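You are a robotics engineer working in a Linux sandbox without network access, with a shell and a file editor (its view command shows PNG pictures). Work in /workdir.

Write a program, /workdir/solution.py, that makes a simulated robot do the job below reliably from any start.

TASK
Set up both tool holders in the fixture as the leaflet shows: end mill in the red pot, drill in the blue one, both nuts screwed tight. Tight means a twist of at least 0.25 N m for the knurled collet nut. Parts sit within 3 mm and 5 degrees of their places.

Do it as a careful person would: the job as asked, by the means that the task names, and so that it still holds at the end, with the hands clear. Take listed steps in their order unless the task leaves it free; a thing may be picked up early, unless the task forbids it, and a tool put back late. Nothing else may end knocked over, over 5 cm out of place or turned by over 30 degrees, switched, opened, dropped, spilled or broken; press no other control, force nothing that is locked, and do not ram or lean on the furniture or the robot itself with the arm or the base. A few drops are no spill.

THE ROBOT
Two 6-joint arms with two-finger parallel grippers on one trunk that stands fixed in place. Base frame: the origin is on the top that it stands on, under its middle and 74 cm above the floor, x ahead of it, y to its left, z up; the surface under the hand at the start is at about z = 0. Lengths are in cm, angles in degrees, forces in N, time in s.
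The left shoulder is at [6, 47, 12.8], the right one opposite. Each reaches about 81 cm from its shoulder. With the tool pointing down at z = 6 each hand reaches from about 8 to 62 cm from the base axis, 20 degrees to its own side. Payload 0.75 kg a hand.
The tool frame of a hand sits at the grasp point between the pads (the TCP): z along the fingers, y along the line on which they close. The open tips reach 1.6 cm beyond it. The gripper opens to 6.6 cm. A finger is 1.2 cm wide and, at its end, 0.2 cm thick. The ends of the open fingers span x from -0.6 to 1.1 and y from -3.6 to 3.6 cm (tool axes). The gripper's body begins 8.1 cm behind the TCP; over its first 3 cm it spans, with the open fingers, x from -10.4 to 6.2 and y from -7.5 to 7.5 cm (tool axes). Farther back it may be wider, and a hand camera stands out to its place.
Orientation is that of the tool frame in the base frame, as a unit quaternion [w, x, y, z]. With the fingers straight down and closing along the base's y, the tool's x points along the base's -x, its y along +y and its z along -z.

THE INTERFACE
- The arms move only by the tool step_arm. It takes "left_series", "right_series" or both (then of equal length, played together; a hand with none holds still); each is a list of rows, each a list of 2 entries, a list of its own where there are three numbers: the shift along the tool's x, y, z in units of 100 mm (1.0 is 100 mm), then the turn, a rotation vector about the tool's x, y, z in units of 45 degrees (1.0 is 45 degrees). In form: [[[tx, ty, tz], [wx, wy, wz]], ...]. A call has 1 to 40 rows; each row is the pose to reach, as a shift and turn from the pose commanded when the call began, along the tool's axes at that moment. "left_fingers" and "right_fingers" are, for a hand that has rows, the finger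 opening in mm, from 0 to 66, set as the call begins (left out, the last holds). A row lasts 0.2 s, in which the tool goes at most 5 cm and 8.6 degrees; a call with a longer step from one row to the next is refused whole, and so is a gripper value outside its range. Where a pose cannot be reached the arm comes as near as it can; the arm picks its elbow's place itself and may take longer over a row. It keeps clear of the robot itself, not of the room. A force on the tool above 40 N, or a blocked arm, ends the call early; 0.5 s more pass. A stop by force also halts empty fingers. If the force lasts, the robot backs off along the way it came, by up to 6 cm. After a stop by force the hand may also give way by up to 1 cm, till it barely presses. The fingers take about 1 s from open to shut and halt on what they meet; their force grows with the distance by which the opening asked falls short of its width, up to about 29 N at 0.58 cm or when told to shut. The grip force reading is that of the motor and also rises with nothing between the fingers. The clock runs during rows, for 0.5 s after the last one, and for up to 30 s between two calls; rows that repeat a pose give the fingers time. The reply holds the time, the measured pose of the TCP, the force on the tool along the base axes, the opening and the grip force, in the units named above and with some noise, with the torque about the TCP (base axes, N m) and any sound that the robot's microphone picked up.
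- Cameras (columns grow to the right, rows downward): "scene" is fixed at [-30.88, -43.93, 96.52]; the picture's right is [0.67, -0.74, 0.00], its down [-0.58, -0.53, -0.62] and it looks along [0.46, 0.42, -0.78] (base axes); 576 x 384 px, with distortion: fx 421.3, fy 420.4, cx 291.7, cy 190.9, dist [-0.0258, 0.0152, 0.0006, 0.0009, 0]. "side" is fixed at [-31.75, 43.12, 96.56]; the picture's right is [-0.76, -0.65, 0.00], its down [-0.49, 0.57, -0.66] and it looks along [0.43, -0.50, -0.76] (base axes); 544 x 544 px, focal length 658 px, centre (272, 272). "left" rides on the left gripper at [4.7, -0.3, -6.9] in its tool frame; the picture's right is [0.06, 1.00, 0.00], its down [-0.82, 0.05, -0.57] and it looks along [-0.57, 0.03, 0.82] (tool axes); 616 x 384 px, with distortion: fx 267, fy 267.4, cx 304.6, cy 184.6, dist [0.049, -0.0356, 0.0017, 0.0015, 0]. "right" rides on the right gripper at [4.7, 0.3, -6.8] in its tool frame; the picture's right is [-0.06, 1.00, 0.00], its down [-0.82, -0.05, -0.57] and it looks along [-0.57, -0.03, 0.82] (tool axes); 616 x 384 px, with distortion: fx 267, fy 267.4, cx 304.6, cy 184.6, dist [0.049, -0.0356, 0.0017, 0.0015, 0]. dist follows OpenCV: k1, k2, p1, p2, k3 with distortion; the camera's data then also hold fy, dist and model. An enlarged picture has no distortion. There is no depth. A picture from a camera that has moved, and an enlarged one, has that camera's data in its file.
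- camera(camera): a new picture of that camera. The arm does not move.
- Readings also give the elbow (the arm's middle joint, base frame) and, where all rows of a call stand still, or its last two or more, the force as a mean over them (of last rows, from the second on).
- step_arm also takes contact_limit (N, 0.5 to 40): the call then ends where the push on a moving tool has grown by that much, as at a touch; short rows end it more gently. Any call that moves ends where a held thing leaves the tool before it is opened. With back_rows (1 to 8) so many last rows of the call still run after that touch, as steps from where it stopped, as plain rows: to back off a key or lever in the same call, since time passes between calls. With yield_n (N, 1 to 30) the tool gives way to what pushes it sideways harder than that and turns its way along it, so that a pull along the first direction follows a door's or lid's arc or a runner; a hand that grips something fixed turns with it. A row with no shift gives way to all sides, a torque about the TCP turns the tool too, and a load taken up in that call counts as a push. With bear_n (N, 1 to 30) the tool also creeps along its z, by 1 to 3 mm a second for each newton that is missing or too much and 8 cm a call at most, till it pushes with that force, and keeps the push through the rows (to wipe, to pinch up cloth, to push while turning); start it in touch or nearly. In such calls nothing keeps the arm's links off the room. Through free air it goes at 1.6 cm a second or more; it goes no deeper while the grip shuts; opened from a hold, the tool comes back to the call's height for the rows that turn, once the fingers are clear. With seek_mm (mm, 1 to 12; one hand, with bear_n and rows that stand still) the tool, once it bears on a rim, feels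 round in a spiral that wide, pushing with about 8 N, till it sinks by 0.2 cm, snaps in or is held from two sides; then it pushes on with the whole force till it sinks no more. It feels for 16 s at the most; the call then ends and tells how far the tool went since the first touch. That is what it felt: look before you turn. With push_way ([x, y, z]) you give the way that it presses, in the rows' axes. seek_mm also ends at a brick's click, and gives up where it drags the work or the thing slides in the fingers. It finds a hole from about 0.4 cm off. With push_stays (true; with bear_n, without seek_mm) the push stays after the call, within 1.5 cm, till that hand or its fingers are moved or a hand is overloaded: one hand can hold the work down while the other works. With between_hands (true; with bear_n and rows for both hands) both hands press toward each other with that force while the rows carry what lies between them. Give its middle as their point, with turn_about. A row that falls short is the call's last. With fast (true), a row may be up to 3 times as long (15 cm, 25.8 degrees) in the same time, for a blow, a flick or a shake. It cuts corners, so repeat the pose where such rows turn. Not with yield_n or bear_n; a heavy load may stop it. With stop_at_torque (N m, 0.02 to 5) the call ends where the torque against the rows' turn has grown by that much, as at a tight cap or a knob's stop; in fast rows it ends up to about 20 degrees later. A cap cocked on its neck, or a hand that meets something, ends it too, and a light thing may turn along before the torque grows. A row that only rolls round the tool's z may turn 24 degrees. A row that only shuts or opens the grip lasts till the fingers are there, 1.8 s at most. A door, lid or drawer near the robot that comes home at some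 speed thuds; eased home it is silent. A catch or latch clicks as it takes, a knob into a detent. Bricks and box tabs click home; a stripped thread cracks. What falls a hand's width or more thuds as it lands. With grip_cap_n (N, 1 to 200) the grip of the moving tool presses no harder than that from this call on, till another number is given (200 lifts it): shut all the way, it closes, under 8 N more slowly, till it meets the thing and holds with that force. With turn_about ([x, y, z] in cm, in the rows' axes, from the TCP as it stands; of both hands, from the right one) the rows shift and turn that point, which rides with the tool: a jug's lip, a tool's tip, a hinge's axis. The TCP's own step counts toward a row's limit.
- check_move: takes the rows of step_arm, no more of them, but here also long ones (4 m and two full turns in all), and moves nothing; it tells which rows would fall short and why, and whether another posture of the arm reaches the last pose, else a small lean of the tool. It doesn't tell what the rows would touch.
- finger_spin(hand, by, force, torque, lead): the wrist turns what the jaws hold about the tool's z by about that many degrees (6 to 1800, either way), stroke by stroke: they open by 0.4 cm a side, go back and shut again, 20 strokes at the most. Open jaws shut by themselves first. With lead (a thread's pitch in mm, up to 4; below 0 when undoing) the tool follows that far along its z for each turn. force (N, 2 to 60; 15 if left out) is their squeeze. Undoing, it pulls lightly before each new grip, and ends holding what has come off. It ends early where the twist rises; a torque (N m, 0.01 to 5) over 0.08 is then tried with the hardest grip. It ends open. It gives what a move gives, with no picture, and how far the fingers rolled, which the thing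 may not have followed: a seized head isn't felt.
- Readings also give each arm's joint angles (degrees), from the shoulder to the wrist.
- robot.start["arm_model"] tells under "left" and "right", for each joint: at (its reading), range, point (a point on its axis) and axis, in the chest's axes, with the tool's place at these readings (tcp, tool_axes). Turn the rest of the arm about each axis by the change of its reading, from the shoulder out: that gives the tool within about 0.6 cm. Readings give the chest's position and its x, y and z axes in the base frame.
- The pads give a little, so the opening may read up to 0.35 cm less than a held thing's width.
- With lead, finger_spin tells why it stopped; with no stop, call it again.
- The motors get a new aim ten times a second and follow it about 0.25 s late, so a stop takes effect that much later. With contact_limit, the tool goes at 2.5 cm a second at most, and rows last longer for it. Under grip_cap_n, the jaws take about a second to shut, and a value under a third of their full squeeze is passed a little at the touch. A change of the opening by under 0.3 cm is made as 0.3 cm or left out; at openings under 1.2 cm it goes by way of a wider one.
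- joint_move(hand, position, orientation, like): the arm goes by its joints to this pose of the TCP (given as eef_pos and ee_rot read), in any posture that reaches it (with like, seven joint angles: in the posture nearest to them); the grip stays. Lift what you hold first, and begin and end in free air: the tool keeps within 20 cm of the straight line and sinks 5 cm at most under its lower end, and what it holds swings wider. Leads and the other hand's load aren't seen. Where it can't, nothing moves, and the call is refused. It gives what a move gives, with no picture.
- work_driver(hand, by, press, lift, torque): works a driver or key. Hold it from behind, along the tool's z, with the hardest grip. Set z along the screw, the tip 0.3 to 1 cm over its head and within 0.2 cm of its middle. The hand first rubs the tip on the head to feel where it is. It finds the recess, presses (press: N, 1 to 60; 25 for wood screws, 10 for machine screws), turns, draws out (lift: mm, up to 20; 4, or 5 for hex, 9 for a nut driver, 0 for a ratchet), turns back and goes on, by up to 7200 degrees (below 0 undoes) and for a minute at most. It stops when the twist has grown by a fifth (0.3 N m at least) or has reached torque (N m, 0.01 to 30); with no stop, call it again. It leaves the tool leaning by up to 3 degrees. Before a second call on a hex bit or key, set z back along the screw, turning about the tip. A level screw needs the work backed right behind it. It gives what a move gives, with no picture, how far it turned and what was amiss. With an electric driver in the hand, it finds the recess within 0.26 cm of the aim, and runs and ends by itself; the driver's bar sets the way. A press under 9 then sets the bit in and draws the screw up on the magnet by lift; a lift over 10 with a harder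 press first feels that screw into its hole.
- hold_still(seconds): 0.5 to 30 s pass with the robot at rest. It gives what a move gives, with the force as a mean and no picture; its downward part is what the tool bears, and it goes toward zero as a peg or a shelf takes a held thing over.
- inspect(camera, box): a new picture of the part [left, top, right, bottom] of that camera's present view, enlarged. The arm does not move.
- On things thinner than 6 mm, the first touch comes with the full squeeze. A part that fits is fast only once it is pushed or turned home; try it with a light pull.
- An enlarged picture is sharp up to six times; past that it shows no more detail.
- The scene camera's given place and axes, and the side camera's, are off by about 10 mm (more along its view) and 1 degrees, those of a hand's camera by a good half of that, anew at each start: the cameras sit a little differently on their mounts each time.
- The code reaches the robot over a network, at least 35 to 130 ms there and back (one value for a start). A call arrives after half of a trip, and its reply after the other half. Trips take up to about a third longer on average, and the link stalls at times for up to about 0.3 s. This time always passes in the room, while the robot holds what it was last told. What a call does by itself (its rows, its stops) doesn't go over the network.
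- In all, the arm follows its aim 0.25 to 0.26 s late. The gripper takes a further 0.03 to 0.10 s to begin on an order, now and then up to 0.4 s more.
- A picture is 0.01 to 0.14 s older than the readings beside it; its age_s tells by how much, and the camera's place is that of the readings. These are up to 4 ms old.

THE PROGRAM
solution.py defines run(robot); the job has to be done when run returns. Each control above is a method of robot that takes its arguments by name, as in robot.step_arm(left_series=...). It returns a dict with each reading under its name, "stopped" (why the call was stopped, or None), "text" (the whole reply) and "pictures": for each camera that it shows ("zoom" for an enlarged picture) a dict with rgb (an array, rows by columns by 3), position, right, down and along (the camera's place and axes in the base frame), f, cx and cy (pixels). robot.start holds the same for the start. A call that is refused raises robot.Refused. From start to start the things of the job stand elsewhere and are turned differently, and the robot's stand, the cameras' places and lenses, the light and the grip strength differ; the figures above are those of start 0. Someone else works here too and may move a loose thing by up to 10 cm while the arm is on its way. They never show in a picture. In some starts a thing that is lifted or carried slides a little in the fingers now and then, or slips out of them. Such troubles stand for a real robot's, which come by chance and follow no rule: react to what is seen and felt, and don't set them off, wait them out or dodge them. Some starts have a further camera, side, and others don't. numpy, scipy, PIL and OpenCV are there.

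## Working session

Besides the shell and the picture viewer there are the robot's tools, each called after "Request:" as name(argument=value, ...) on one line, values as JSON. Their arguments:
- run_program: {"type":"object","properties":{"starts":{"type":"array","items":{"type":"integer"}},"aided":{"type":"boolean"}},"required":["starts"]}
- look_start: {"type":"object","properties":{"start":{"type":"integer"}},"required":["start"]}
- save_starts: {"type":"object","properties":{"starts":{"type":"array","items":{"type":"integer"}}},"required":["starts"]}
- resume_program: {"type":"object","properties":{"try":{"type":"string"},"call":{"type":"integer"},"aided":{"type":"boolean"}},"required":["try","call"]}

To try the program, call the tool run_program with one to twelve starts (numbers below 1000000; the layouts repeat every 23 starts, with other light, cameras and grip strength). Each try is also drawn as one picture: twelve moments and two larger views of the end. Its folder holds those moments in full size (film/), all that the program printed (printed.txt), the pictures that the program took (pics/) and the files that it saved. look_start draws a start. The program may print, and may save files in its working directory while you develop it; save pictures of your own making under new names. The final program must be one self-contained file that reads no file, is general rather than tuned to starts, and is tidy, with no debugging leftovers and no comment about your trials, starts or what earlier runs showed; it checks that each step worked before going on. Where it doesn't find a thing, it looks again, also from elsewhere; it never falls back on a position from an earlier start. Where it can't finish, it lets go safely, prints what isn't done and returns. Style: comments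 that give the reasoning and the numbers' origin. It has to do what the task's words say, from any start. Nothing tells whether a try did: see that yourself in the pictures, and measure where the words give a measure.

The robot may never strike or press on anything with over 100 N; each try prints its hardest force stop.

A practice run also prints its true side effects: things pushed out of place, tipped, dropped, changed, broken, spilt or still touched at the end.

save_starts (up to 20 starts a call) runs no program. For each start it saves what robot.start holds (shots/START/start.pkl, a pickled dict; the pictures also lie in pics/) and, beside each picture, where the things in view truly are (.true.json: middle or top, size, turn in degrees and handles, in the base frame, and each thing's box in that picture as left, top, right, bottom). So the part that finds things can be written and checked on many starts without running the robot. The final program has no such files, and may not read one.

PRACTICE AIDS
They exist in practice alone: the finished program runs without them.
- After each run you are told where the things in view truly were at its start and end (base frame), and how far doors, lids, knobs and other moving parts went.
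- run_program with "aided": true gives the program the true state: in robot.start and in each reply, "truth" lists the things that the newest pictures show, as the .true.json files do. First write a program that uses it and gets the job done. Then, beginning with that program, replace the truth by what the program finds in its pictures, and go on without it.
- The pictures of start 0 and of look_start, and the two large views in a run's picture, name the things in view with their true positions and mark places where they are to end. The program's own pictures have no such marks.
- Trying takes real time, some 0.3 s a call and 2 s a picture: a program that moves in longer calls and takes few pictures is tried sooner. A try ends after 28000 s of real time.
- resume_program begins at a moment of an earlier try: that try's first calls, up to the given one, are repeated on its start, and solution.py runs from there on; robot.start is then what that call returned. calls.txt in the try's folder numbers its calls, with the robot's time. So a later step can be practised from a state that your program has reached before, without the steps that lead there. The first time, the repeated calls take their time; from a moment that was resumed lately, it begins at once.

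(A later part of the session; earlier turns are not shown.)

View /tmp/a.png

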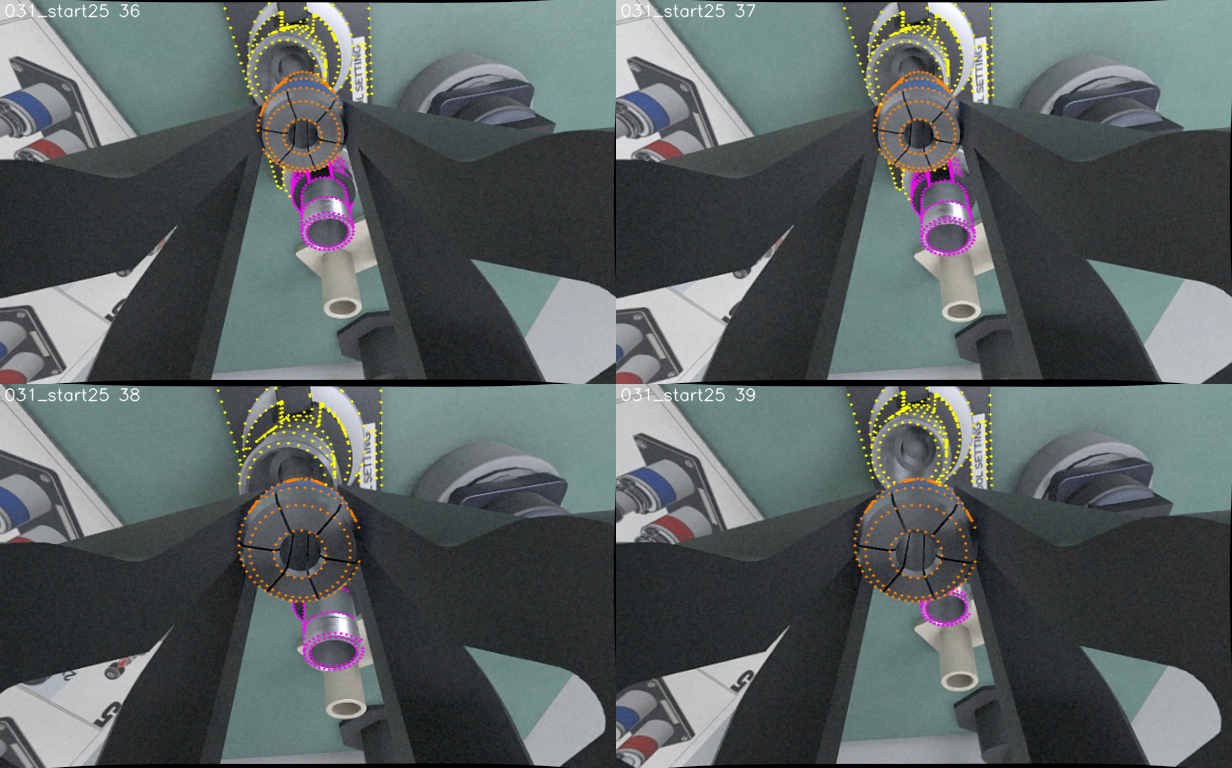

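```bash
cd /workdir; wc -l src/*; cat src/70_job*
```

```text
    19 src/00_head.py
    74 src/10_geom.py
   231 src/20_solids.py
   125 src/25_shapes.py
   350 src/30_vision.py
   371 src/40_arm.py
   447 src/50_bench.py
   369 src/60_hands.py
   319 src/70_job.py
  2305 total
# ---------------------------------------------------------------------------------------------
# The job.
# ---------------------------------------------------------------------------------------------

# Heights of a part's lower end over the table when it is in place, and the highest at which it
# counts as put in: a holder may still rest on the keys, a nut on the start of its thread.
SEATS = {'holder': (1.9, 3.1), 'collet': (12.6, 12.95), 'cutter': (11.4, 12.0), 'nut': (13.8, 15.1)}
BY_NOSE = Hold(11.9, 3.2, 1.2, 0)
BY_KNURL = Hold(1.0, 4.12, 0.9, 0, aside=0.0)  # To be spun, a nut has to be on the wrist's axis.
# N m. 0.25 is asked for; the readings include 0.08 of the wrist's friction and scatter by 0.04.
ENOUGH, AMPLE = 0.37, 0.48


class Job(Hands):
    """Each step is checked before the next is begun, and done again where it has failed."""

    # -- checking -----------------------------------------------------------------------------

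    def height(self, name):
        return self.things[name].T[2, 3]

    def off_axis(self, name):
        return np.linalg.norm((self.things[name].middle - self.over_pot(name, 0)[:3, 3])[:2])

    def stands(self, name, highest):
        """Whether a part, as last seen, is upright on its pot's axis and no higher than that."""
        upright = angle_between(self.things[name].T[:3, 2], Z) < 9 * DEG
        return upright and self.off_axis(name) < 0.7 and self.height(name) < highest

    def inspect(self, name):
        """Look at a part's pot from two sides. True if the part is in it."""
        solid, (lowest, highest) = KINDS[name].solid, SEATS[name[1]]
        thing = self.things[name] = Thing(solid, self.over_pot(name, min(self.height(name), highest)))
        if solid is HOLDER:
            views = self.look_down_on(name)
        else:
            views = [self.look_over(self.use(self.right), name, (), 30 * DEG)]
            views.append(self.look_over(self.right, name, views, 30 * DEG))
        others = self.known(name)
        for view in views:
            view.place()
            view.expect([TABLE] + others)
        poses = np.array([self.over_pot(name, z) for z in np.arange(lowest - 0.3, highest + 2.5, 0.1)])
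        spread = np.diag([0.15, 0.15, 0.1, 0.03, 0.03, 0.06])
        guess, score = polish(solid, poses[np.argsort(-rate(solid, poses, views, 5))[:4]], views, spread)
        # A holder's slots have few edges, so each turn is given a fit of its own.
        fits = [Fit(solid, T, views, others, spread, (4, 2, 2)) for T in guess @ turns_of(solid)]
        fit = max(fits, key=lambda fit: fit.count * (fit.support - 0.35))
        thing.T = fit.T
        # A holder is much of a colour with the pot behind it, so its edges decide. The other parts
        # rate 0.55 or more in two views and agree in colour; an empty place rates under 0.3.
        if solid is HOLDER:
            return fit.support > 0.5 and self.stands(name, highest)
        share = agreement(solid, np.array([fit.T] * len(views)), views, KINDS[name].mark)
        return score > 0.4 and share > -0.2 and self.stands(name, highest)

    def look_down_on(self, name):
        """Two pictures from above a pot, a quarter turn apart: one of them shows a holder's slot."""
        views, tools = [], self.turning_plan(name, BY_NOSE, np.arange(0, 360, 15) * DEG, 90 * DEG)[1]
        for tool in tools[[0, -1]]:
            self.travel(self.right, self.right.solve(tool @ pose(-HOVER * Z)), opening=WIDE_OPEN)
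            views.append(self.look(self.right))
        return views

    # -- putting parts in ---------------------------------------------------------------------

    def lower_to(self, name, z, speed, most=0.9):
        """Lower the held part till its foot is at z. Returns how far short of that it stops.

        Slack in the joints accounts for up to 0.6 cm. What lands on a rim stops shorter still,
        and the soft arm then presses with some 10 N a centimetre."""
        arm = self.grasp.arm
        short = self.lower(arm, (arm.tool @ self.held[name])[2, 3] - z, speed)
        if short > most:
            raise Stuck(f'the {describe(name)} did not go in')
        return short

    def guess_aside(self, arm, name):
        """A cutter has about a millimetre of play. After misses, the aim goes out on a spiral,
        which is drawn out along the line of sight, as the camera judges distance worst."""
        aside = rotate(spin(Z, 2.4 * self.misses), 0.09 * np.sqrt(self.misses) * X)
        sight = rotate(arm.tool, unit(self.held[name][:3, 3] - arm.mount[:3, 3])) * (1, 1, 0)
        return aside * (1 - 0.6 * sight @ sight) + 2.2 * sight * (sight @ aside)

    def insert(self, name):
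        """Carry the held part over its pot, line it up, feel and see that it enters, and let go."""
        arm, way = self.grasp.arm, WAYS_IN[name[1]]
        q = self.posture(arm, name, self.grasp.hold, self.held[name], 0.3)[0]
        if q is None:
            self.put_down(arm, name)
            raise Stuck(f'the {describe(name)} cannot be held over its pot like that')
        self.travel(arm, q, 15)
        self.line_up(arm, name, way.over, 0.25)
        if way.near < way.over:
            self.lower_to(name, way.near, 3)
            self.line_up(arm, name, way.near, way.tolerance, self.guess_aside(arm, name))
        self.lower_to(name, way.entered, 2)
        if way.home < way.entered:
            self.lower_to(name, way.home, 3, 1.4)
        self.measure(arm, name)
        if not self.stands(name, way.home + 1.6):
            raise Stuck(f'the {describe(name)} has not gone in straight')
        self.let_go(arm)
        self.withdraw(arm)

    # -- turning ------------------------------------------------------------------------------

    def turning_plan(self, name, hold, ends, sweep):
        """Poses of the right hand, from above on a part in its pot, along a clockwise sweep that
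        ends at the best of these angles to the keys; and before them the room that the arm has."""
        arm, plans = self.use(self.right), []
        others = [thing for key, thing in self.things.items() if key[0] != name[0]] + ROOM
        for end in ends:
            turns = spin(Z, end + np.linspace(sweep, 0, 14))
            tools = self.over_pot(name, self.height(name)) @ turns @ inverse(grip_for(hold, 0))
            qs = arm.solve(np.concatenate([[tools[0] @ pose(-HOVER * Z)], tools]))
            if np.isfinite(qs).all() and np.abs(np.diff(qs, axis=0)).max() < 40 * DEG:
                room = arm.clearance(qs, others, hold.width + 1.4).min()
                plans.append((np.abs(qs[:, 5]).max() - 3 * min(room, 1.5), room, tools))
        if not plans:
            raise Stuck(f'the right hand cannot turn the {describe(name)}')
        return min(plans, key=lambda plan: plan[0])[1:]

    def reach_round(self, name, hold, tool):
        """Bring the right hand's open fingers down round a part in its pot."""
        arm, fixture = self.right, self.things['fixture'].T
        self.grasp = Grasp(arm, hold, grip_for(hold, 0), hold.width + 1.4)
        self.travel(arm, arm.solve(tool @ pose(-HOVER * Z)), opening=self.grasp.opening)
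        if not self.look(arm).anchored:
            raise Unanchored('the fixture is not to be seen where it was')
        if np.abs(self.things['fixture'].T - fixture).max() > 0.1:
            raise Stuck('the fixture has moved')
        self.move(arm, arm.line(tool), 5, free=False)
        if arm.settle(pad(hold), place(tool, pad(hold)), 0.08) > 0.3:
            raise Stuck(f'the fingers did not get down to the {describe(name)}')

    def seat_holder(self, name):
        """Lift a holder off the keys, turn its slots over them and set it down.

        The slots have 1 mm of play, the taper on the keys 2.5 mm: merely twisted, a holder catches
        on one key and wedges. So the pads close across the slots and centre it."""
        arm, thing = self.right, self.things[name]
        off = wrap(heading((inverse(self.over_pot(name, 0)) @ thing.T)[:3, 0]), np.pi)
        tools = self.turning_plan(name, BY_NOSE, (0, np.pi), off)[1]
        self.reach_round(name, BY_NOSE, tools[0])
        self.grip(self.grasp, name)
        self.move(arm, arm.solve(pose(0.7 * Z) @ np.concatenate([tools[:1], tools])), 5, free=False)
        view = self.look(arm)
        hinge = view.tool @ pose(pad(BY_NOSE))
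        spread = freedom(HOLDER, thing.T, hinge, np.array([0.15, 0.03, 0.15, 0.01, 3 * DEG, 3 * DEG]))
        T = Fit(HOLDER, thing.T, [view], self.known(name), spread).T
        self.held[name] = inverse(view.tool) @ T
        arm.nudge(np.eye(6)[5] * wrap(heading((inverse(self.over_pot(name, 0)) @ T)[:3, 0]), np.pi))
        self.lower_to(name, 3.1, 2)
        slots = 7.3  # Their lower end, over the holder's foot.
        arm.settle(place(self.held[name], slots * Z), self.over_pot(name, 3.1 + slots)[:3, 3], 0.04, 0.05)
        # If it lands on the keys after all, small twists to and fro find the slots.
        if self.lower_to(name, SEATS['holder'][0] - 0.1, 2, np.inf) > 0.5:
            for turn in (5, -10, 13, -16, 8):
                arm.roll(turn * DEG, 2 * DEG)
                if (arm.tool @ self.held[name])[2, 3] < 2.2:
                    break
        thing.T = arm.tool @ self.held[name]
        self.let_go(arm)
        self.withdraw(arm)

    def tighten(self, name):
        """Screw a nut down, stroke by stroke. Its thread is 7 mm long, with a pitch of 1.5 mm.

        A stop on torque acts 0.3 s late and the fixture is loose, so the strokes are slow."""
        arm = self.right
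        for sweep in np.array([234, 180, 130, 80]) * DEG:
            room, tools = self.turning_plan(name, BY_KNURL, np.arange(0, 360, 15) * DEG, sweep)
            if room > 0.8:
                break
        self.reach_round(name, BY_KNURL, tools[0])
        start, snug = arm.q[5], False
        for _ in range(int(8 * 2 * np.pi / sweep)):
            arm.fingers(0, 200 if snug else 14)
            if not -0.4 < arm.opening - BY_KNURL.width < 0.25:
                raise Stuck(f'the fingers missed the {describe(name)}')
            if snug and self.twist_home(arm):
                self.tight.append(name)
                break
            if not snug:
                arm.roll(sweep, 6.5 * DEG, stop_at_torque=0.15)
            snug = not snug and bool(arm.reply['stopped'])
            arm.roll(start - arm.q[5], wait=3, opening=self.grasp.opening)
            if arm.settle(pad(BY_KNURL), place(tools[0], pad(BY_KNURL)), 0.12) > 0.4:
                raise Stuck(f'the hand has strayed from the {describe(name)}')
        arm.fingers(self.grasp.opening)
        self.withdraw(arm)
        if name not in self.tight:
            raise Stuck(f'the {describe(name)} does not get tight')

    def twist_home(self, arm):
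        """Turn on a degree at a time, till the twist is ample. True if it was at least enough.

        The pads slide on the knurl's ridges and bite between them, so it may take 45 degrees."""
        twists, best = [0, 0], 0
        while len(twists) < 47 and best < AMPLE:
            twists.append(arm.roll(1 * DEG))
            best = max(best, np.mean(twists[-3:]))
        return best > ENOUGH

    # -- keeping on ---------------------------------------------------------------------------

    def get_clear(self):
        """Lift what is held away from all else, and see how it sits; or take empty fingers away."""
        arm = self.active
        for name in list(self.held):
            arm.fingers(0)
            T = self.things[name].T = arm.tool @ self.held[name]
            skin = place(T, KINDS[name].solid.skin)
            if min(thing.gap(skin).min() for thing in self.known(name) + [TABLE]) < 1.2:
                path = self.lift_path(self.grasp._replace(grip=self.held[name]), name, T)
                if arm.opening > 0.5 * self.grasp.hold.width and path is not None:
                    self.move(arm, path, 5, free=False)
            self.measure(arm, name)
        if self.grasp and not self.held and arm.clearance(arm.q[None], self.known())[0] < 1.5:
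            arm.fingers(max(self.grasp.opening, arm.opening))
            self.withdraw(arm)

    def recover(self, name, trouble):
        """After a step has failed, get clear and look again at whatever is in doubt."""
        self.get_clear()
        if isinstance(trouble, Unanchored):
            views = []
            while len(views) < 3 and not any(view.anchored for view in views):
                views.append(self.look_at_fixture(self.active, views))
        for held in list(self.held):
            if held != name or self.misses >= (10 if name[1] == 'cutter' else 4):
                self.put_down(self.active, held)
        if not self.held and (name not in self.things or self.off_axis(name) > 4):
            self.find(name)

    def advance(self, name):
        """Take the next step with a part."""
        if name not in self.things:
            return self.find(name)
        if name in self.held:
            return self.insert(name)
        if self.off_axis(name) < 4:
            if not (self.inspect(name) or self.inspect(name)):
                self.find(name)
            elif name[1] == 'holder' and self.height(name) > 2.2:
                return self.seat_holder(name)
            elif name[1] == 'nut' and name not in self.tight:
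                return self.tighten(name)
            else:
                return self.done.append(name)
        return self.fetch(name)

    def install(self, name):
        """Keep on with a part till it is seen to be in place, or seems beyond saving."""
        self.failures, trouble = 0, None
        for _ in range(24):
            try:
                if trouble:
                    self.recover(name, trouble)
                self.advance(name)
                trouble = None
            except Stuck as error:
                print(error)
                trouble, self.failures, self.misses = error, self.failures + (not self.held), self.misses + 1
            if name in self.done or isinstance(trouble, Lost) or self.failures > 6:
                break
        self.free_hand()

    def free_hand(self):
        """Put down what is still held."""
        for _ in range(3):
            with suppress(Stuck):
                self.get_clear()
                for name in list(self.held):
                    self.put_down(self.active, name)
                return

    def survey(self):
        """Calibrate both arms, and find everything before anything is touched."""
        for arm in (self.right, self.left):
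            self.get_bearings(self.use(arm))
        parts = [(colour, part) for part in ('collet', 'cutter', 'nut') for colour in POT_X]
        for name in ['leaflet', 'stand', ('red', 'holder'), ('blue', 'holder'), 'board'] + parts:
            with suppress(Stuck):
                self.find(name)

    def assemble(self):
        """The leaflet's steps in their order. The left arm reaches the farther pot first, while
        the nearer one is still empty. The holders are alike, so the handier one goes first."""
        colours = sorted(POT_X, key=lambda colour: -np.linalg.norm(
            (self.over_pot((colour,), 0) - self.left.shoulder)[:3, 3]))
        first, second = ((colour, 'holder') for colour in colours)
        if first in self.things and second in self.things and self.choose(first, True) is None:
            self.things[first], self.things[second] = self.things[second], self.things[first]
        # What fails at first is tried once more, when the bench is emptier.
        for _ in range(2):
            ready = colours
            for part in SEATS:
                for colour in ready:
                    if not self.held and (colour, part) not in self.done:
                        self.install((colour, part))
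                ready = [colour for colour in ready if (colour, part) in self.done]


def run(robot):
    job = Job(robot)
    try:
        job.survey()
        job.assemble()
    except (Stuck, robot.Refused) as trouble:
        print(trouble)
    with suppress(robot.Refused):
        job.free_hand()
        for arm in (job.right, job.left):
            with suppress(Stuck):
                job.park(arm)
    missing = [describe(name) for name in product(POT_X, SEATS) if name not in job.done]
    print('Not done: ' + ', '.join(missing) if missing else 'Both tool holders are set up.')
```

```bash
cd /workdir; cat src/40_arm.py
```

```text
# ---------------------------------------------------------------------------------------------
# The arms. Lengths, ranges and joint order are those of robot.start["arm_model"].
# Joints: waist, shoulder, elbow, forearm roll, wrist pitch, wrist roll.
# ---------------------------------------------------------------------------------------------

UPPER_ARM, FOREARM, HAND = np.array([5.955, 0, 30]), 30.0, 20.0
JOINT_AXES = (2, 1, 1, 2, 1, 2)
LINKS = pose([(0, 0, 0), (0, 0, 0), UPPER_ARM, (0, 0, FOREARM), (0, 0, 0), (0, 0, 0)])
# The ranges, less 4 degrees so that an aim may lead the joint. The elbow, straight at 11
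# degrees, is kept bent.
LOWEST = np.array([-171, -100, 24, -171, -101, -171]) * DEG
HIGHEST = np.array([171, 66, 174, 171, 122, 171]) * DEG
WIDE_OPEN = 6.6


def link_frames(q):
    """The frames of the six links and of the tool, seen from the shoulder."""
    frames, T = [], np.eye(4)
    for j, axis in enumerate(JOINT_AXES):
        a, b = (axis + 1) % 3, (axis + 2) % 3
        link = np.tile(LINKS[j], q.shape[:-1] + (1, 1))
        link[..., a, a] = link[..., b, b] = np.cos(q[..., j])
        link[..., b, a] = np.sin(q[..., j])
        link[..., a, b] = -link[..., b, a]
        T = T @ link
        frames.append(T)
    return np.stack(frames + [T @ pose(HAND * Z)], -3)


def joint_angles(T):
    """Joints for tool poses seen from the shoulder, elbow up and wrist bent down; nan if too far."""
    wrist = T[..., :3, 3] - HAND * T[..., :3, 2]
    out, far = np.hypot(wrist[..., 0], wrist[..., 1]), np.linalg.norm(wrist, axis=-1)
    length, bend = np.linalg.norm(UPPER_ARM), np.arctan2(UPPER_ARM[0], UPPER_ARM[2])
    cosine = (far ** 2 + length ** 2 - FOREARM ** 2) / (2 * far * length)
    upper = np.arctan2(out, wrist[..., 2]) - np.arccos(np.clip(cosine, -1, 1))
    fore = np.arctan2(out - length * np.sin(upper), wrist[..., 2] - length * np.cos(upper))
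    M = inverse(spin(Z, heading(wrist)) @ spin(Y, fore)) @ T
    q = np.stack([heading(wrist), upper - bend, fore - upper + bend, heading(M[..., :2, 2]),
                  np.arccos(np.clip(M[..., 2, 2], -1, 1)), np.arctan2(M[..., 2, 1], -M[..., 2, 0])], -1)
    return np.where(np.abs(cosine)[..., None] < 1, q, np.nan)


def jacobian(frames):
    """Twist of the tool (shift of the TCP, turn) per radian of each joint, one joint a row."""
    axes = np.stack([frames[..., j, :3, axis] for j, axis in enumerate(JOINT_AXES)], -2)
    return np.concatenate([np.cross(axes, frames[..., 6:, :3, 3] - frames[..., :6, :3, 3]), axes], -1)


def gravity_torques(q, load):
    """N m on each joint. Link masses (kg) are rough; the calibration scales what they cause."""
    frames = link_frames(q)
    axes, torques = jacobian(frames)[..., 3:], 0
    for link, middle, mass in ((1, (3, 0, 21), 0.8), (2, (0, 0, 16), 0.75), (5, (-1, 0, 10), 0.8),
                               (5, (0, 0, HAND), load)):
        lever = place(frames[..., link, :, :], middle)[..., None, :] - frames[..., :6, :3, 3]
        arm = (np.cross(Z, lever) * axes).sum(-1) * (np.arange(6) <= link)
        torques = torques + 0.098 * np.asarray(mass)[..., None] * arm
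    return torques


def told_camera(picture):
    axes = np.array([picture[axis] for axis in ('right', 'down', 'along')]).T
    return pose(picture['position'], Rotation.from_matrix(axes).as_rotvec())


def balls(points, radius):
    points = np.asarray(points, float).reshape(-1, 3)
    return np.c_[points, np.full(len(points), radius)]


@lru_cache(maxsize=32)
def body_balls(opening):
    """Balls (x, y, z, radius) that cover the upper arm, the forearm and the hand, by frame."""
    upper = np.vstack([balls(grid((0,), (0,), (14, 18, 22, 26)), 2.2),
                       balls(grid((0, 3, 6), (-1.8, 1.8), (30,)), 2.2)])
    fore = balls(grid((0,), (0,), np.linspace(2, 30, 8)), 4)
    fingers = []
    for back in (0, 0.4, 0.8, 1.3, 1.9, 2.6, 3.4, 4.3, 5.3, 6.4, 7.5, 8.7):
        low, high = finger_corners(back)[[0, 3]]
        counts = np.ceil((high - low)[:2] / (0.5 + 0.15 * back)).astype(int) + 1
        section = grid(*map(np.linspace, low[:2], high[:2], counts), low[2:])
        fingers.append(section[((section == low) | (section == high))[:, :2].any(1)])
    fingers = np.vstack(fingers) + (0, opening / 2, 0)
    # The body is the box that the robot's description gives; then the wrist motor and the camera.
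    body = grid(np.linspace(-9.2, 5, 9), np.linspace(-6.3, 6.3, 8), (-9.3, -11.5))
    hand = [balls([fingers, fingers * (1, -1, 1)], 0), balls(body, 1.2),
            balls(grid((-4, 0), (-2, 2), (-15, -19)), 4), balls(grid((5.4,), (-1, 1), (-7.9,)), 2.3)]
    return {1: upper, 2: fore, 6: np.vstack(hand)}


class Arm:
    """One arm: what it reads, where it truly is, and how to make it go where it should.

    q always means joint readings. The readings are off by degrees, so true poses come from a
    model with joint offsets, give under load, and shifts of the foot and of the camera, which is
    fitted anew whenever the hand's camera sees the fixture."""

    # Expected sizes of the model's terms: offsets, give per N m, foot twist, camera twist.
    SPREAD = np.r_[[4 * DEG] * 6, np.array([0.01, 0.15, 0.2, 1, 1, 0.01]) * DEG,
                   [0.8] * 3, [0.7 * DEG] * 3, [0.04] * 3, [0.2 * DEG] * 3]

    def __init__(self, robot, side):
        self.robot, self.side = robot, side
        self.sign = 1 if side == 'left' else -1
        self.shoulder = pose((6, 47 * self.sign, 12.8))
        self.terms, self.sightings, self.load = np.zeros(24), [], 0.0
        self.read(robot.start)
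        self.lose_aim()
        picture = robot.start['pictures'][side]
        self.told_mount = inverse(self.nominal(self.q)) @ told_camera(picture)
        self.seat = self.mount = self.told_mount
        self.table_colour = table_colour(colour_features(picture['rgb']), np.array([-0.27, -0.09, 4.4]))
        self.first_view = View(picture, self)

    def nominal(self, q):
        return self.shoulder @ link_frames(q)[..., 6, :, :]

    def read(self, reply):
        """Take the readings. Joints and tool pose are both rounded, so they are averaged."""
        self.reply = reply
        q = np.delete(reply[self.side + '_joint angles'], 2) * DEG
        q *= np.where([1, 0, 0, 1, 0, 1], -self.sign, 1)
        frames = self.shoulder @ link_frames(q)
        turn = Rotation.from_quat(np.roll(reply[self.side + '_ee_rot'], -1))
        miss = np.r_[reply[self.side + '_eef_pos'] - frames[6, :3, 3],
                     (turn * Rotation.from_matrix(frames[6, :3, :3]).inv()).as_rotvec()]
        scale = 0.03 * DEG / np.r_[[0.01] * 3, [0.04 * DEG] * 3]
        J = jacobian(frames) * scale
        self.q = q + np.linalg.solve(J @ J.T + np.eye(6), J @ (miss * scale))
        self.opening = reply[self.side + '_grip_width']
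        self.squeeze = reply[self.side + '_grasp_force']

    # -- where the arm truly is ---------------------------------------------------------------

    def frames_at(self, q, load, terms=None):
        terms = self.terms if terms is None else terms
        true = q + terms[..., :6] + terms[..., 6:12] * gravity_torques(q, load)
        return (self.shoulder @ twist(terms[..., 12:18]))[..., None, :, :] @ link_frames(true)

    def tool_at(self, q, load):
        return self.frames_at(q, load)[..., 6, :, :]

    @property
    def tool(self):
        return self.tool_at(self.q, self.load)

    def solve(self, T):
        """The readings at which the tool truly is at T; nan where it cannot get there."""
        true = joint_angles(inverse(self.shoulder @ twist(self.terms[12:18])) @ T)
        q = true - self.terms[:6]
        for _ in range(2):
            q = true - self.terms[:6] - self.terms[6:12] * gravity_torques(q, self.load)
        # A nearly straight wrist would make the two roll joints whirl, so that is ruled out too.
        good = ((q > LOWEST) & (q < HIGHEST)).all(-1) & (q[..., 4] > 14 * DEG)
        return np.where(good[..., None], q, np.nan)

    def look(self, box=None):
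        if box is None:
            reply = self.robot.camera(camera=self.side)
        else:
            reply = self.robot.inspect(camera=self.side, box=box)
        picture = reply['pictures'][self.side if box is None else 'zoom']
        # The joints creep a little at rest; the picture's own data say where they are now.
        self.q = joint_angles(inverse(self.shoulder) @ told_camera(picture) @ inverse(self.told_mount))
        return View(picture, self)

    def find_mount(self, view):
        """Find where the camera sits on the hand, from the fingers in its picture."""
        edges, best = FingerEdges(view.opening), None
        # The mount is off by up to 1.5 cm, or 50 px, so the fit begins from the best of many shifts.
        shifts = grid(*[np.linspace(-1.6, 1.6, 17)] * 3)
        local = place(inverse(self.mount) @ pose(shifts), edges.rows[::3, :3])
        uv = view.project(local)
        along = view.project(local + 0.01 * rotate(inverse(self.mount), edges.rows[::3, 3:])) - uv
        u, v = np.moveaxis(np.clip(uv + 0.5, 0, view.size - 1).astype(int), -1, 0)
        distance = view.edge_distance[np.round(heading(along) / np.pi * 8).astype(int) % 8, v, u]
        for shift in shifts[np.argsort(np.minimum(distance, 8).mean(1, dtype=float))[:6]]:
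            fit = Fit(edges, view.tool @ pose(shift), [view], None,
                      np.diag([0.5] * 3 + [0.4 * DEG] * 3), reaches=(8, 5, 3, 2, 2))
            best = fit if best is None or fit.support > best.support else best
        if best.support > 0.7:
            self.seat = self.mount = inverse(best.T) @ view.T
            view.place()
        return best.support > 0.7

    def misfits(self, terms, stands):
        """For rows of model terms and fixture poses: the sightings' errors, in standard deviations.

        The model misses by about 0.5 mm and 0.15 degrees, but alike at like postures; so the
        newest sighting is trusted most, and the model is exact where the hand is now."""
        q, load, seen, covariance = map(np.array, zip(*self.sightings))
        apart = np.minimum(np.abs(q - q[-1]).max(1) / (20 * DEG), 1)
        apart[:-1] = np.maximum(apart[:-1], 0.4)
        miss = (0.1 + apart)[:, None] * np.r_[[0.05] * 3, [0.15 * DEG] * 3]
        whiten = np.linalg.inv(np.linalg.cholesky(covariance + miss[..., None] ** 2 * np.eye(6)))
        cameras = self.frames_at(q, load, terms)[..., 6, :, :] @ self.seat @ twist(terms[..., 18:])
        errors = (whiten @ untwist(inverse(cameras) @ stands @ inverse(seen))[..., None])[..., 0]
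        # A sighting that is over 5 deviations off is probably wrong, and counts for less.
        return (errors / np.sqrt(1 + (errors[0] ** 2).sum(1) / 25)[:, None]).reshape(len(terms), -1)

    def add_sighting(self, view, fit):
        """Note the fixture's pose in the camera's frame, with the covariance of a twist there."""
        lever = place(inverse(view.T), place(fit.T, FIXTURE.middle))
        R = view.T[:3, :3].T
        A = np.block([[R, np.cross(lever, R.T).T], [np.zeros((3, 3)), R]])
        covariance = A @ np.linalg.inv(fit.weight + np.eye(6) * 1e-2) @ A.T
        self.sightings.append((view.q, view.load, inverse(view.T) @ fit.T, covariance))

    # -- moving -------------------------------------------------------------------------------

    def lead(self, q, way):
        """How far the aims must lead the joints to drag them to q, each going its way (+1, -1).

        Measured with small steps: the soft servos sag with the torque on them, and friction,
        which grows with that torque, holds a joint till the aim is some tenths of a degree away."""
        torque = gravity_torques(q, self.load)
        sag = torque * (0, 0.2, 0.08, 0.4, 0.3, 0)
        band = np.array([0.16, 0.52, 0.1, 0.12, 0.19, 0.21]) + np.abs(torque) * (0, 0.09, 0.1, 0.09, 0, 0)
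        return (way * band - sag) * DEG

    def lose_aim(self):
        """After a stop the robot's own aim is unknown; begin again from the likeliest."""
        self.way, self.moves = np.zeros(6), 0
        self.aim = self.q + self.lead(self.q, self.way)

    def send(self, aims, opening=None, **options):
        """Play joint aims as rows. True unless the robot stopped early."""
        for first in range(0, len(aims), 40):
            chunk = aims[first:first + 40]
            steps = untwist(inverse(self.nominal(self.aim)) @ self.nominal(chunk))
            rows = (steps / np.repeat([10, 45 * DEG], 3)).reshape(-1, 2, 3).tolist()
            options[self.side + '_series'] = rows
            if opening is not None:
                options[self.side + '_fingers'] = float(np.clip(opening, 0, WIDE_OPEN) * 10)
            self.read(self.robot.step_arm(**options))
            if self.reply['stopped'] or 'out of reach' in self.reply['text']:
                self.lose_aim()
                return False
            self.aim = chunk[-1]
        return True

    def follow(self, path, speed=20.0, free=True, turning=None, **options):
        """Go through the joint waypoints at up to speed cm/s and turning degrees/s. Rows count from
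        the robot's own aim, which is never told: after a free move, the readings correct it."""
        path, aims, moved = np.vstack([self.q, path]), [self.aim], np.zeros(6, bool)
        # In fine work, a joint that goes on as it last went keeps the lead that it has now.
        onward = self.way * (not free)
        extra = self.aim - self.q - self.lead(self.q, self.way)
        for a, b in zip(path, path[1:]):
            moving = np.abs(b - a) > 0.02 * DEG
            self.way, moved = np.where(moving, np.sign(b - a), self.way), moved | moving
            leg = np.linspace(a, b, 2 + int(np.abs(b - a).max() / (2 * DEG)))
            leads = self.lead(leg, self.way) + extra * (self.way == onward)
            aims += list(np.where(moved, leg + leads, self.aim))
        aims = np.array(aims)
        poses = self.nominal(aims)
        steps = untwist(inverse(poses[:-1]) @ poses[1:])
        # A row lasts 0.2 s and may turn 8.6 degrees; slow moves turn more slowly too.
        turning = turning or min(37.5, 7.5 + 2.5 * speed)
        cost = np.maximum(np.linalg.norm(steps[:, :3], axis=1) / (0.2 * speed),
                          np.linalg.norm(steps[:, 3:], axis=1) / (0.2 * turning * DEG))
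        cost = np.r_[0, np.cumsum(cost + 1e-9)]
        # Easing in and out keeps the soft arm and what hangs in the fingers from swinging.
        count = int(np.ceil(cost[-1])) + 2
        pace = np.minimum(np.minimum(np.arange(count), np.arange(count)[::-1]) + 1, 3) / 3
        times = np.r_[np.cumsum(pace) / pace.sum(), 1] * cost[-1]
        done = self.send(np.array([np.interp(times, cost, joint) for joint in aims.T]).T, **options)
        if done and free:
            self.moves += 1
            self.aim = self.aim - moved * (path[-1] - self.q) / min(self.moves + 0.1, 3)
        return done

    def line(self, goal, start=None):
        """Joint waypoints along which the tool goes straight to the goal; nan where it cannot."""
        start = self.tool if start is None else start
        step = untwist(inverse(start) @ goal)
        count = 1 + int(max(np.linalg.norm(step[:3]) / 1.0, np.linalg.norm(step[3:]) / (4 * DEG)))
        return self.solve(start @ twist(np.linspace(0, 1, count + 1)[1:, None] * step))

    def slack(self, way):
        """How far the aims have to go, each its way, before the joints begin to follow."""
        lacking = way * (self.q + self.lead(self.q, way) - self.aim)
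        return np.maximum(lacking, 0.1 * DEG) * ((way != 0) & (way != self.way))

    def nudge(self, by):
        """Move the joints a little. The slack is only roughly known, so each nudge takes up half."""
        before, way = self.q, np.sign(by)
        done = self.send(np.tile(self.aim + by + way * self.slack(way) / 2, (2, 1)))
        self.way = np.where(way == 0, self.way, way * (way * (self.q - before) > 0.04 * DEG))
        return done

    def settle(self, point, target, tolerance, upward=0.4):
        """Bring a point that rides with the tool to the target. Returns the miss that is left.

        A joint that is moved lands about 0.06 degrees off, and farther if it has slack to take up;
        so the set of joints is chosen that leaves the least miss with that counted in. A miss in
        height counts by the factor upward, and a degree of tilt counts as 0.7 mm."""
        weights = np.array([1, 1, upward, 4, 4, 4])
        for _ in range(10):
            frames = self.frames_at(self.q, self.load)
            miss = np.r_[target - place(frames[6], point), 0, 0, 0] * weights
            if not tolerance < np.linalg.norm(miss) < 1.0:
                break
            frames[6] = frames[6] @ pose(point)
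            options = []
            for chosen in list(product((0, 1), repeat=6))[1:]:
                J = jacobian(frames) * np.outer(chosen, weights)
                by = np.linalg.solve(J @ J.T + np.eye(6), J @ miss)
                scatter = 0.06 * DEG + 0.2 * self.slack(np.sign(by))
                options.append((((by @ J - miss) ** 2).sum() + ((J * scatter[:, None]) ** 2).sum(), by))
            if not self.nudge(min(options, key=lambda option: option[0])[1]):
                break
        return np.linalg.norm((target - place(self.tool, point)) * weights[:3])

    def carry(self, mass):
        """With another load, the joints no longer stand at the edge of their slack."""
        self.load, self.way = mass, np.zeros(6)

    def fingers(self, opening, force=200):
        """Open to that many cm, or shut (0) with at most that many N."""
        return self.send(np.array([self.aim]), opening, grip_cap_n=force)

    def roll(self, angle, step=20 * DEG, wait=0, **options):
        """Turn the last joint alone, clockwise from behind, by at most step in each row. The first
        rows wait for the fingers. Returns the twist in N m that the hand then holds against."""
        turns = np.linspace(0, angle, 1 + int(np.ceil(abs(angle) / step)))
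        self.way[5] = np.sign(angle)
        self.send(self.aim + np.outer(np.pad(turns, (wait, 2), 'edge'), np.eye(6)[5]), **options)
        return -self.tool[:3, 2] @ self.reply[self.side + '_moment']

    def gaps(self, qs, things, opening=None, carried=None):
        """The arm's least gaps from the table, from itself and from each thing: a row for each,
        with a column for each of the postures qs.

        carried are more balls, in the tool's frame. The upper arm stands on the arm's own foot."""
        frames = self.frames_at(qs, self.load)
        body = dict(body_balls(round(self.opening if opening is None else opening, 1)))
        if carried is not None:
            body[6] = np.vstack([body[6], carried])
        points = np.concatenate([place(frames[:, link], b[:, :3]) for link, b in body.items()], 1)
        radii = np.concatenate([b[:, 3] for b in body.values()])
        # The robot refuses to bring a hand within about 6 cm of its own upper arm's axis.
        hand = place(inverse(frames[:, 1]) @ frames[:, 6], body[6][:, :3])
        own = np.linalg.norm(hand - np.clip(hand[..., 2:], 0, 30) * Z, axis=-1) - body[6][:, 3] - 6
        rows = [thing.gap(points) - radii - thing.berth for thing in things]
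        return np.array([row.min(1) for row in [points[..., 2] - radii, own] + rows])

    def clearance(self, qs, things, opening=None, carried=None):
        return self.gaps(qs, things, opening, carried).min(0)


def calibrate(arms, fixture, free):
    """Fit the arms' models to their sightings, and with free also the fixture's place."""
    spread = np.r_[np.tile(Arm.SPREAD, len(arms)), np.array([10, 10, 1]) * (1 if free else 1e-6)]
    x = np.r_[np.concatenate([arm.terms for arm in arms]), 0, 0, 0] / spread
    trials = 1e-4 * np.vstack([0 * x, np.eye(len(x))])[:, None]

    def unpack(x):
        values = x * spread
        stand = fixture.T @ pose(values[..., -3:] * (1, 1, 0), values[..., -3:] * Z)
        return np.split(values[..., :-3], len(arms), -1), stand

    for _ in range(4):
        terms, stands = unpack(x + trials)
        errors = np.hstack([arm.misfits(own, stands) for arm, own in zip(arms, terms)])
        J = (errors[1:] - errors[0]) / 1e-4
        x = x - np.linalg.solve(J @ J.T + np.eye(len(x)), J @ errors[0] + x)
    terms, fixture.T = unpack(x)
    for arm, own in zip(arms, terms):
        arm.terms, arm.mount = own, arm.seat @ twist(own[18:])
```

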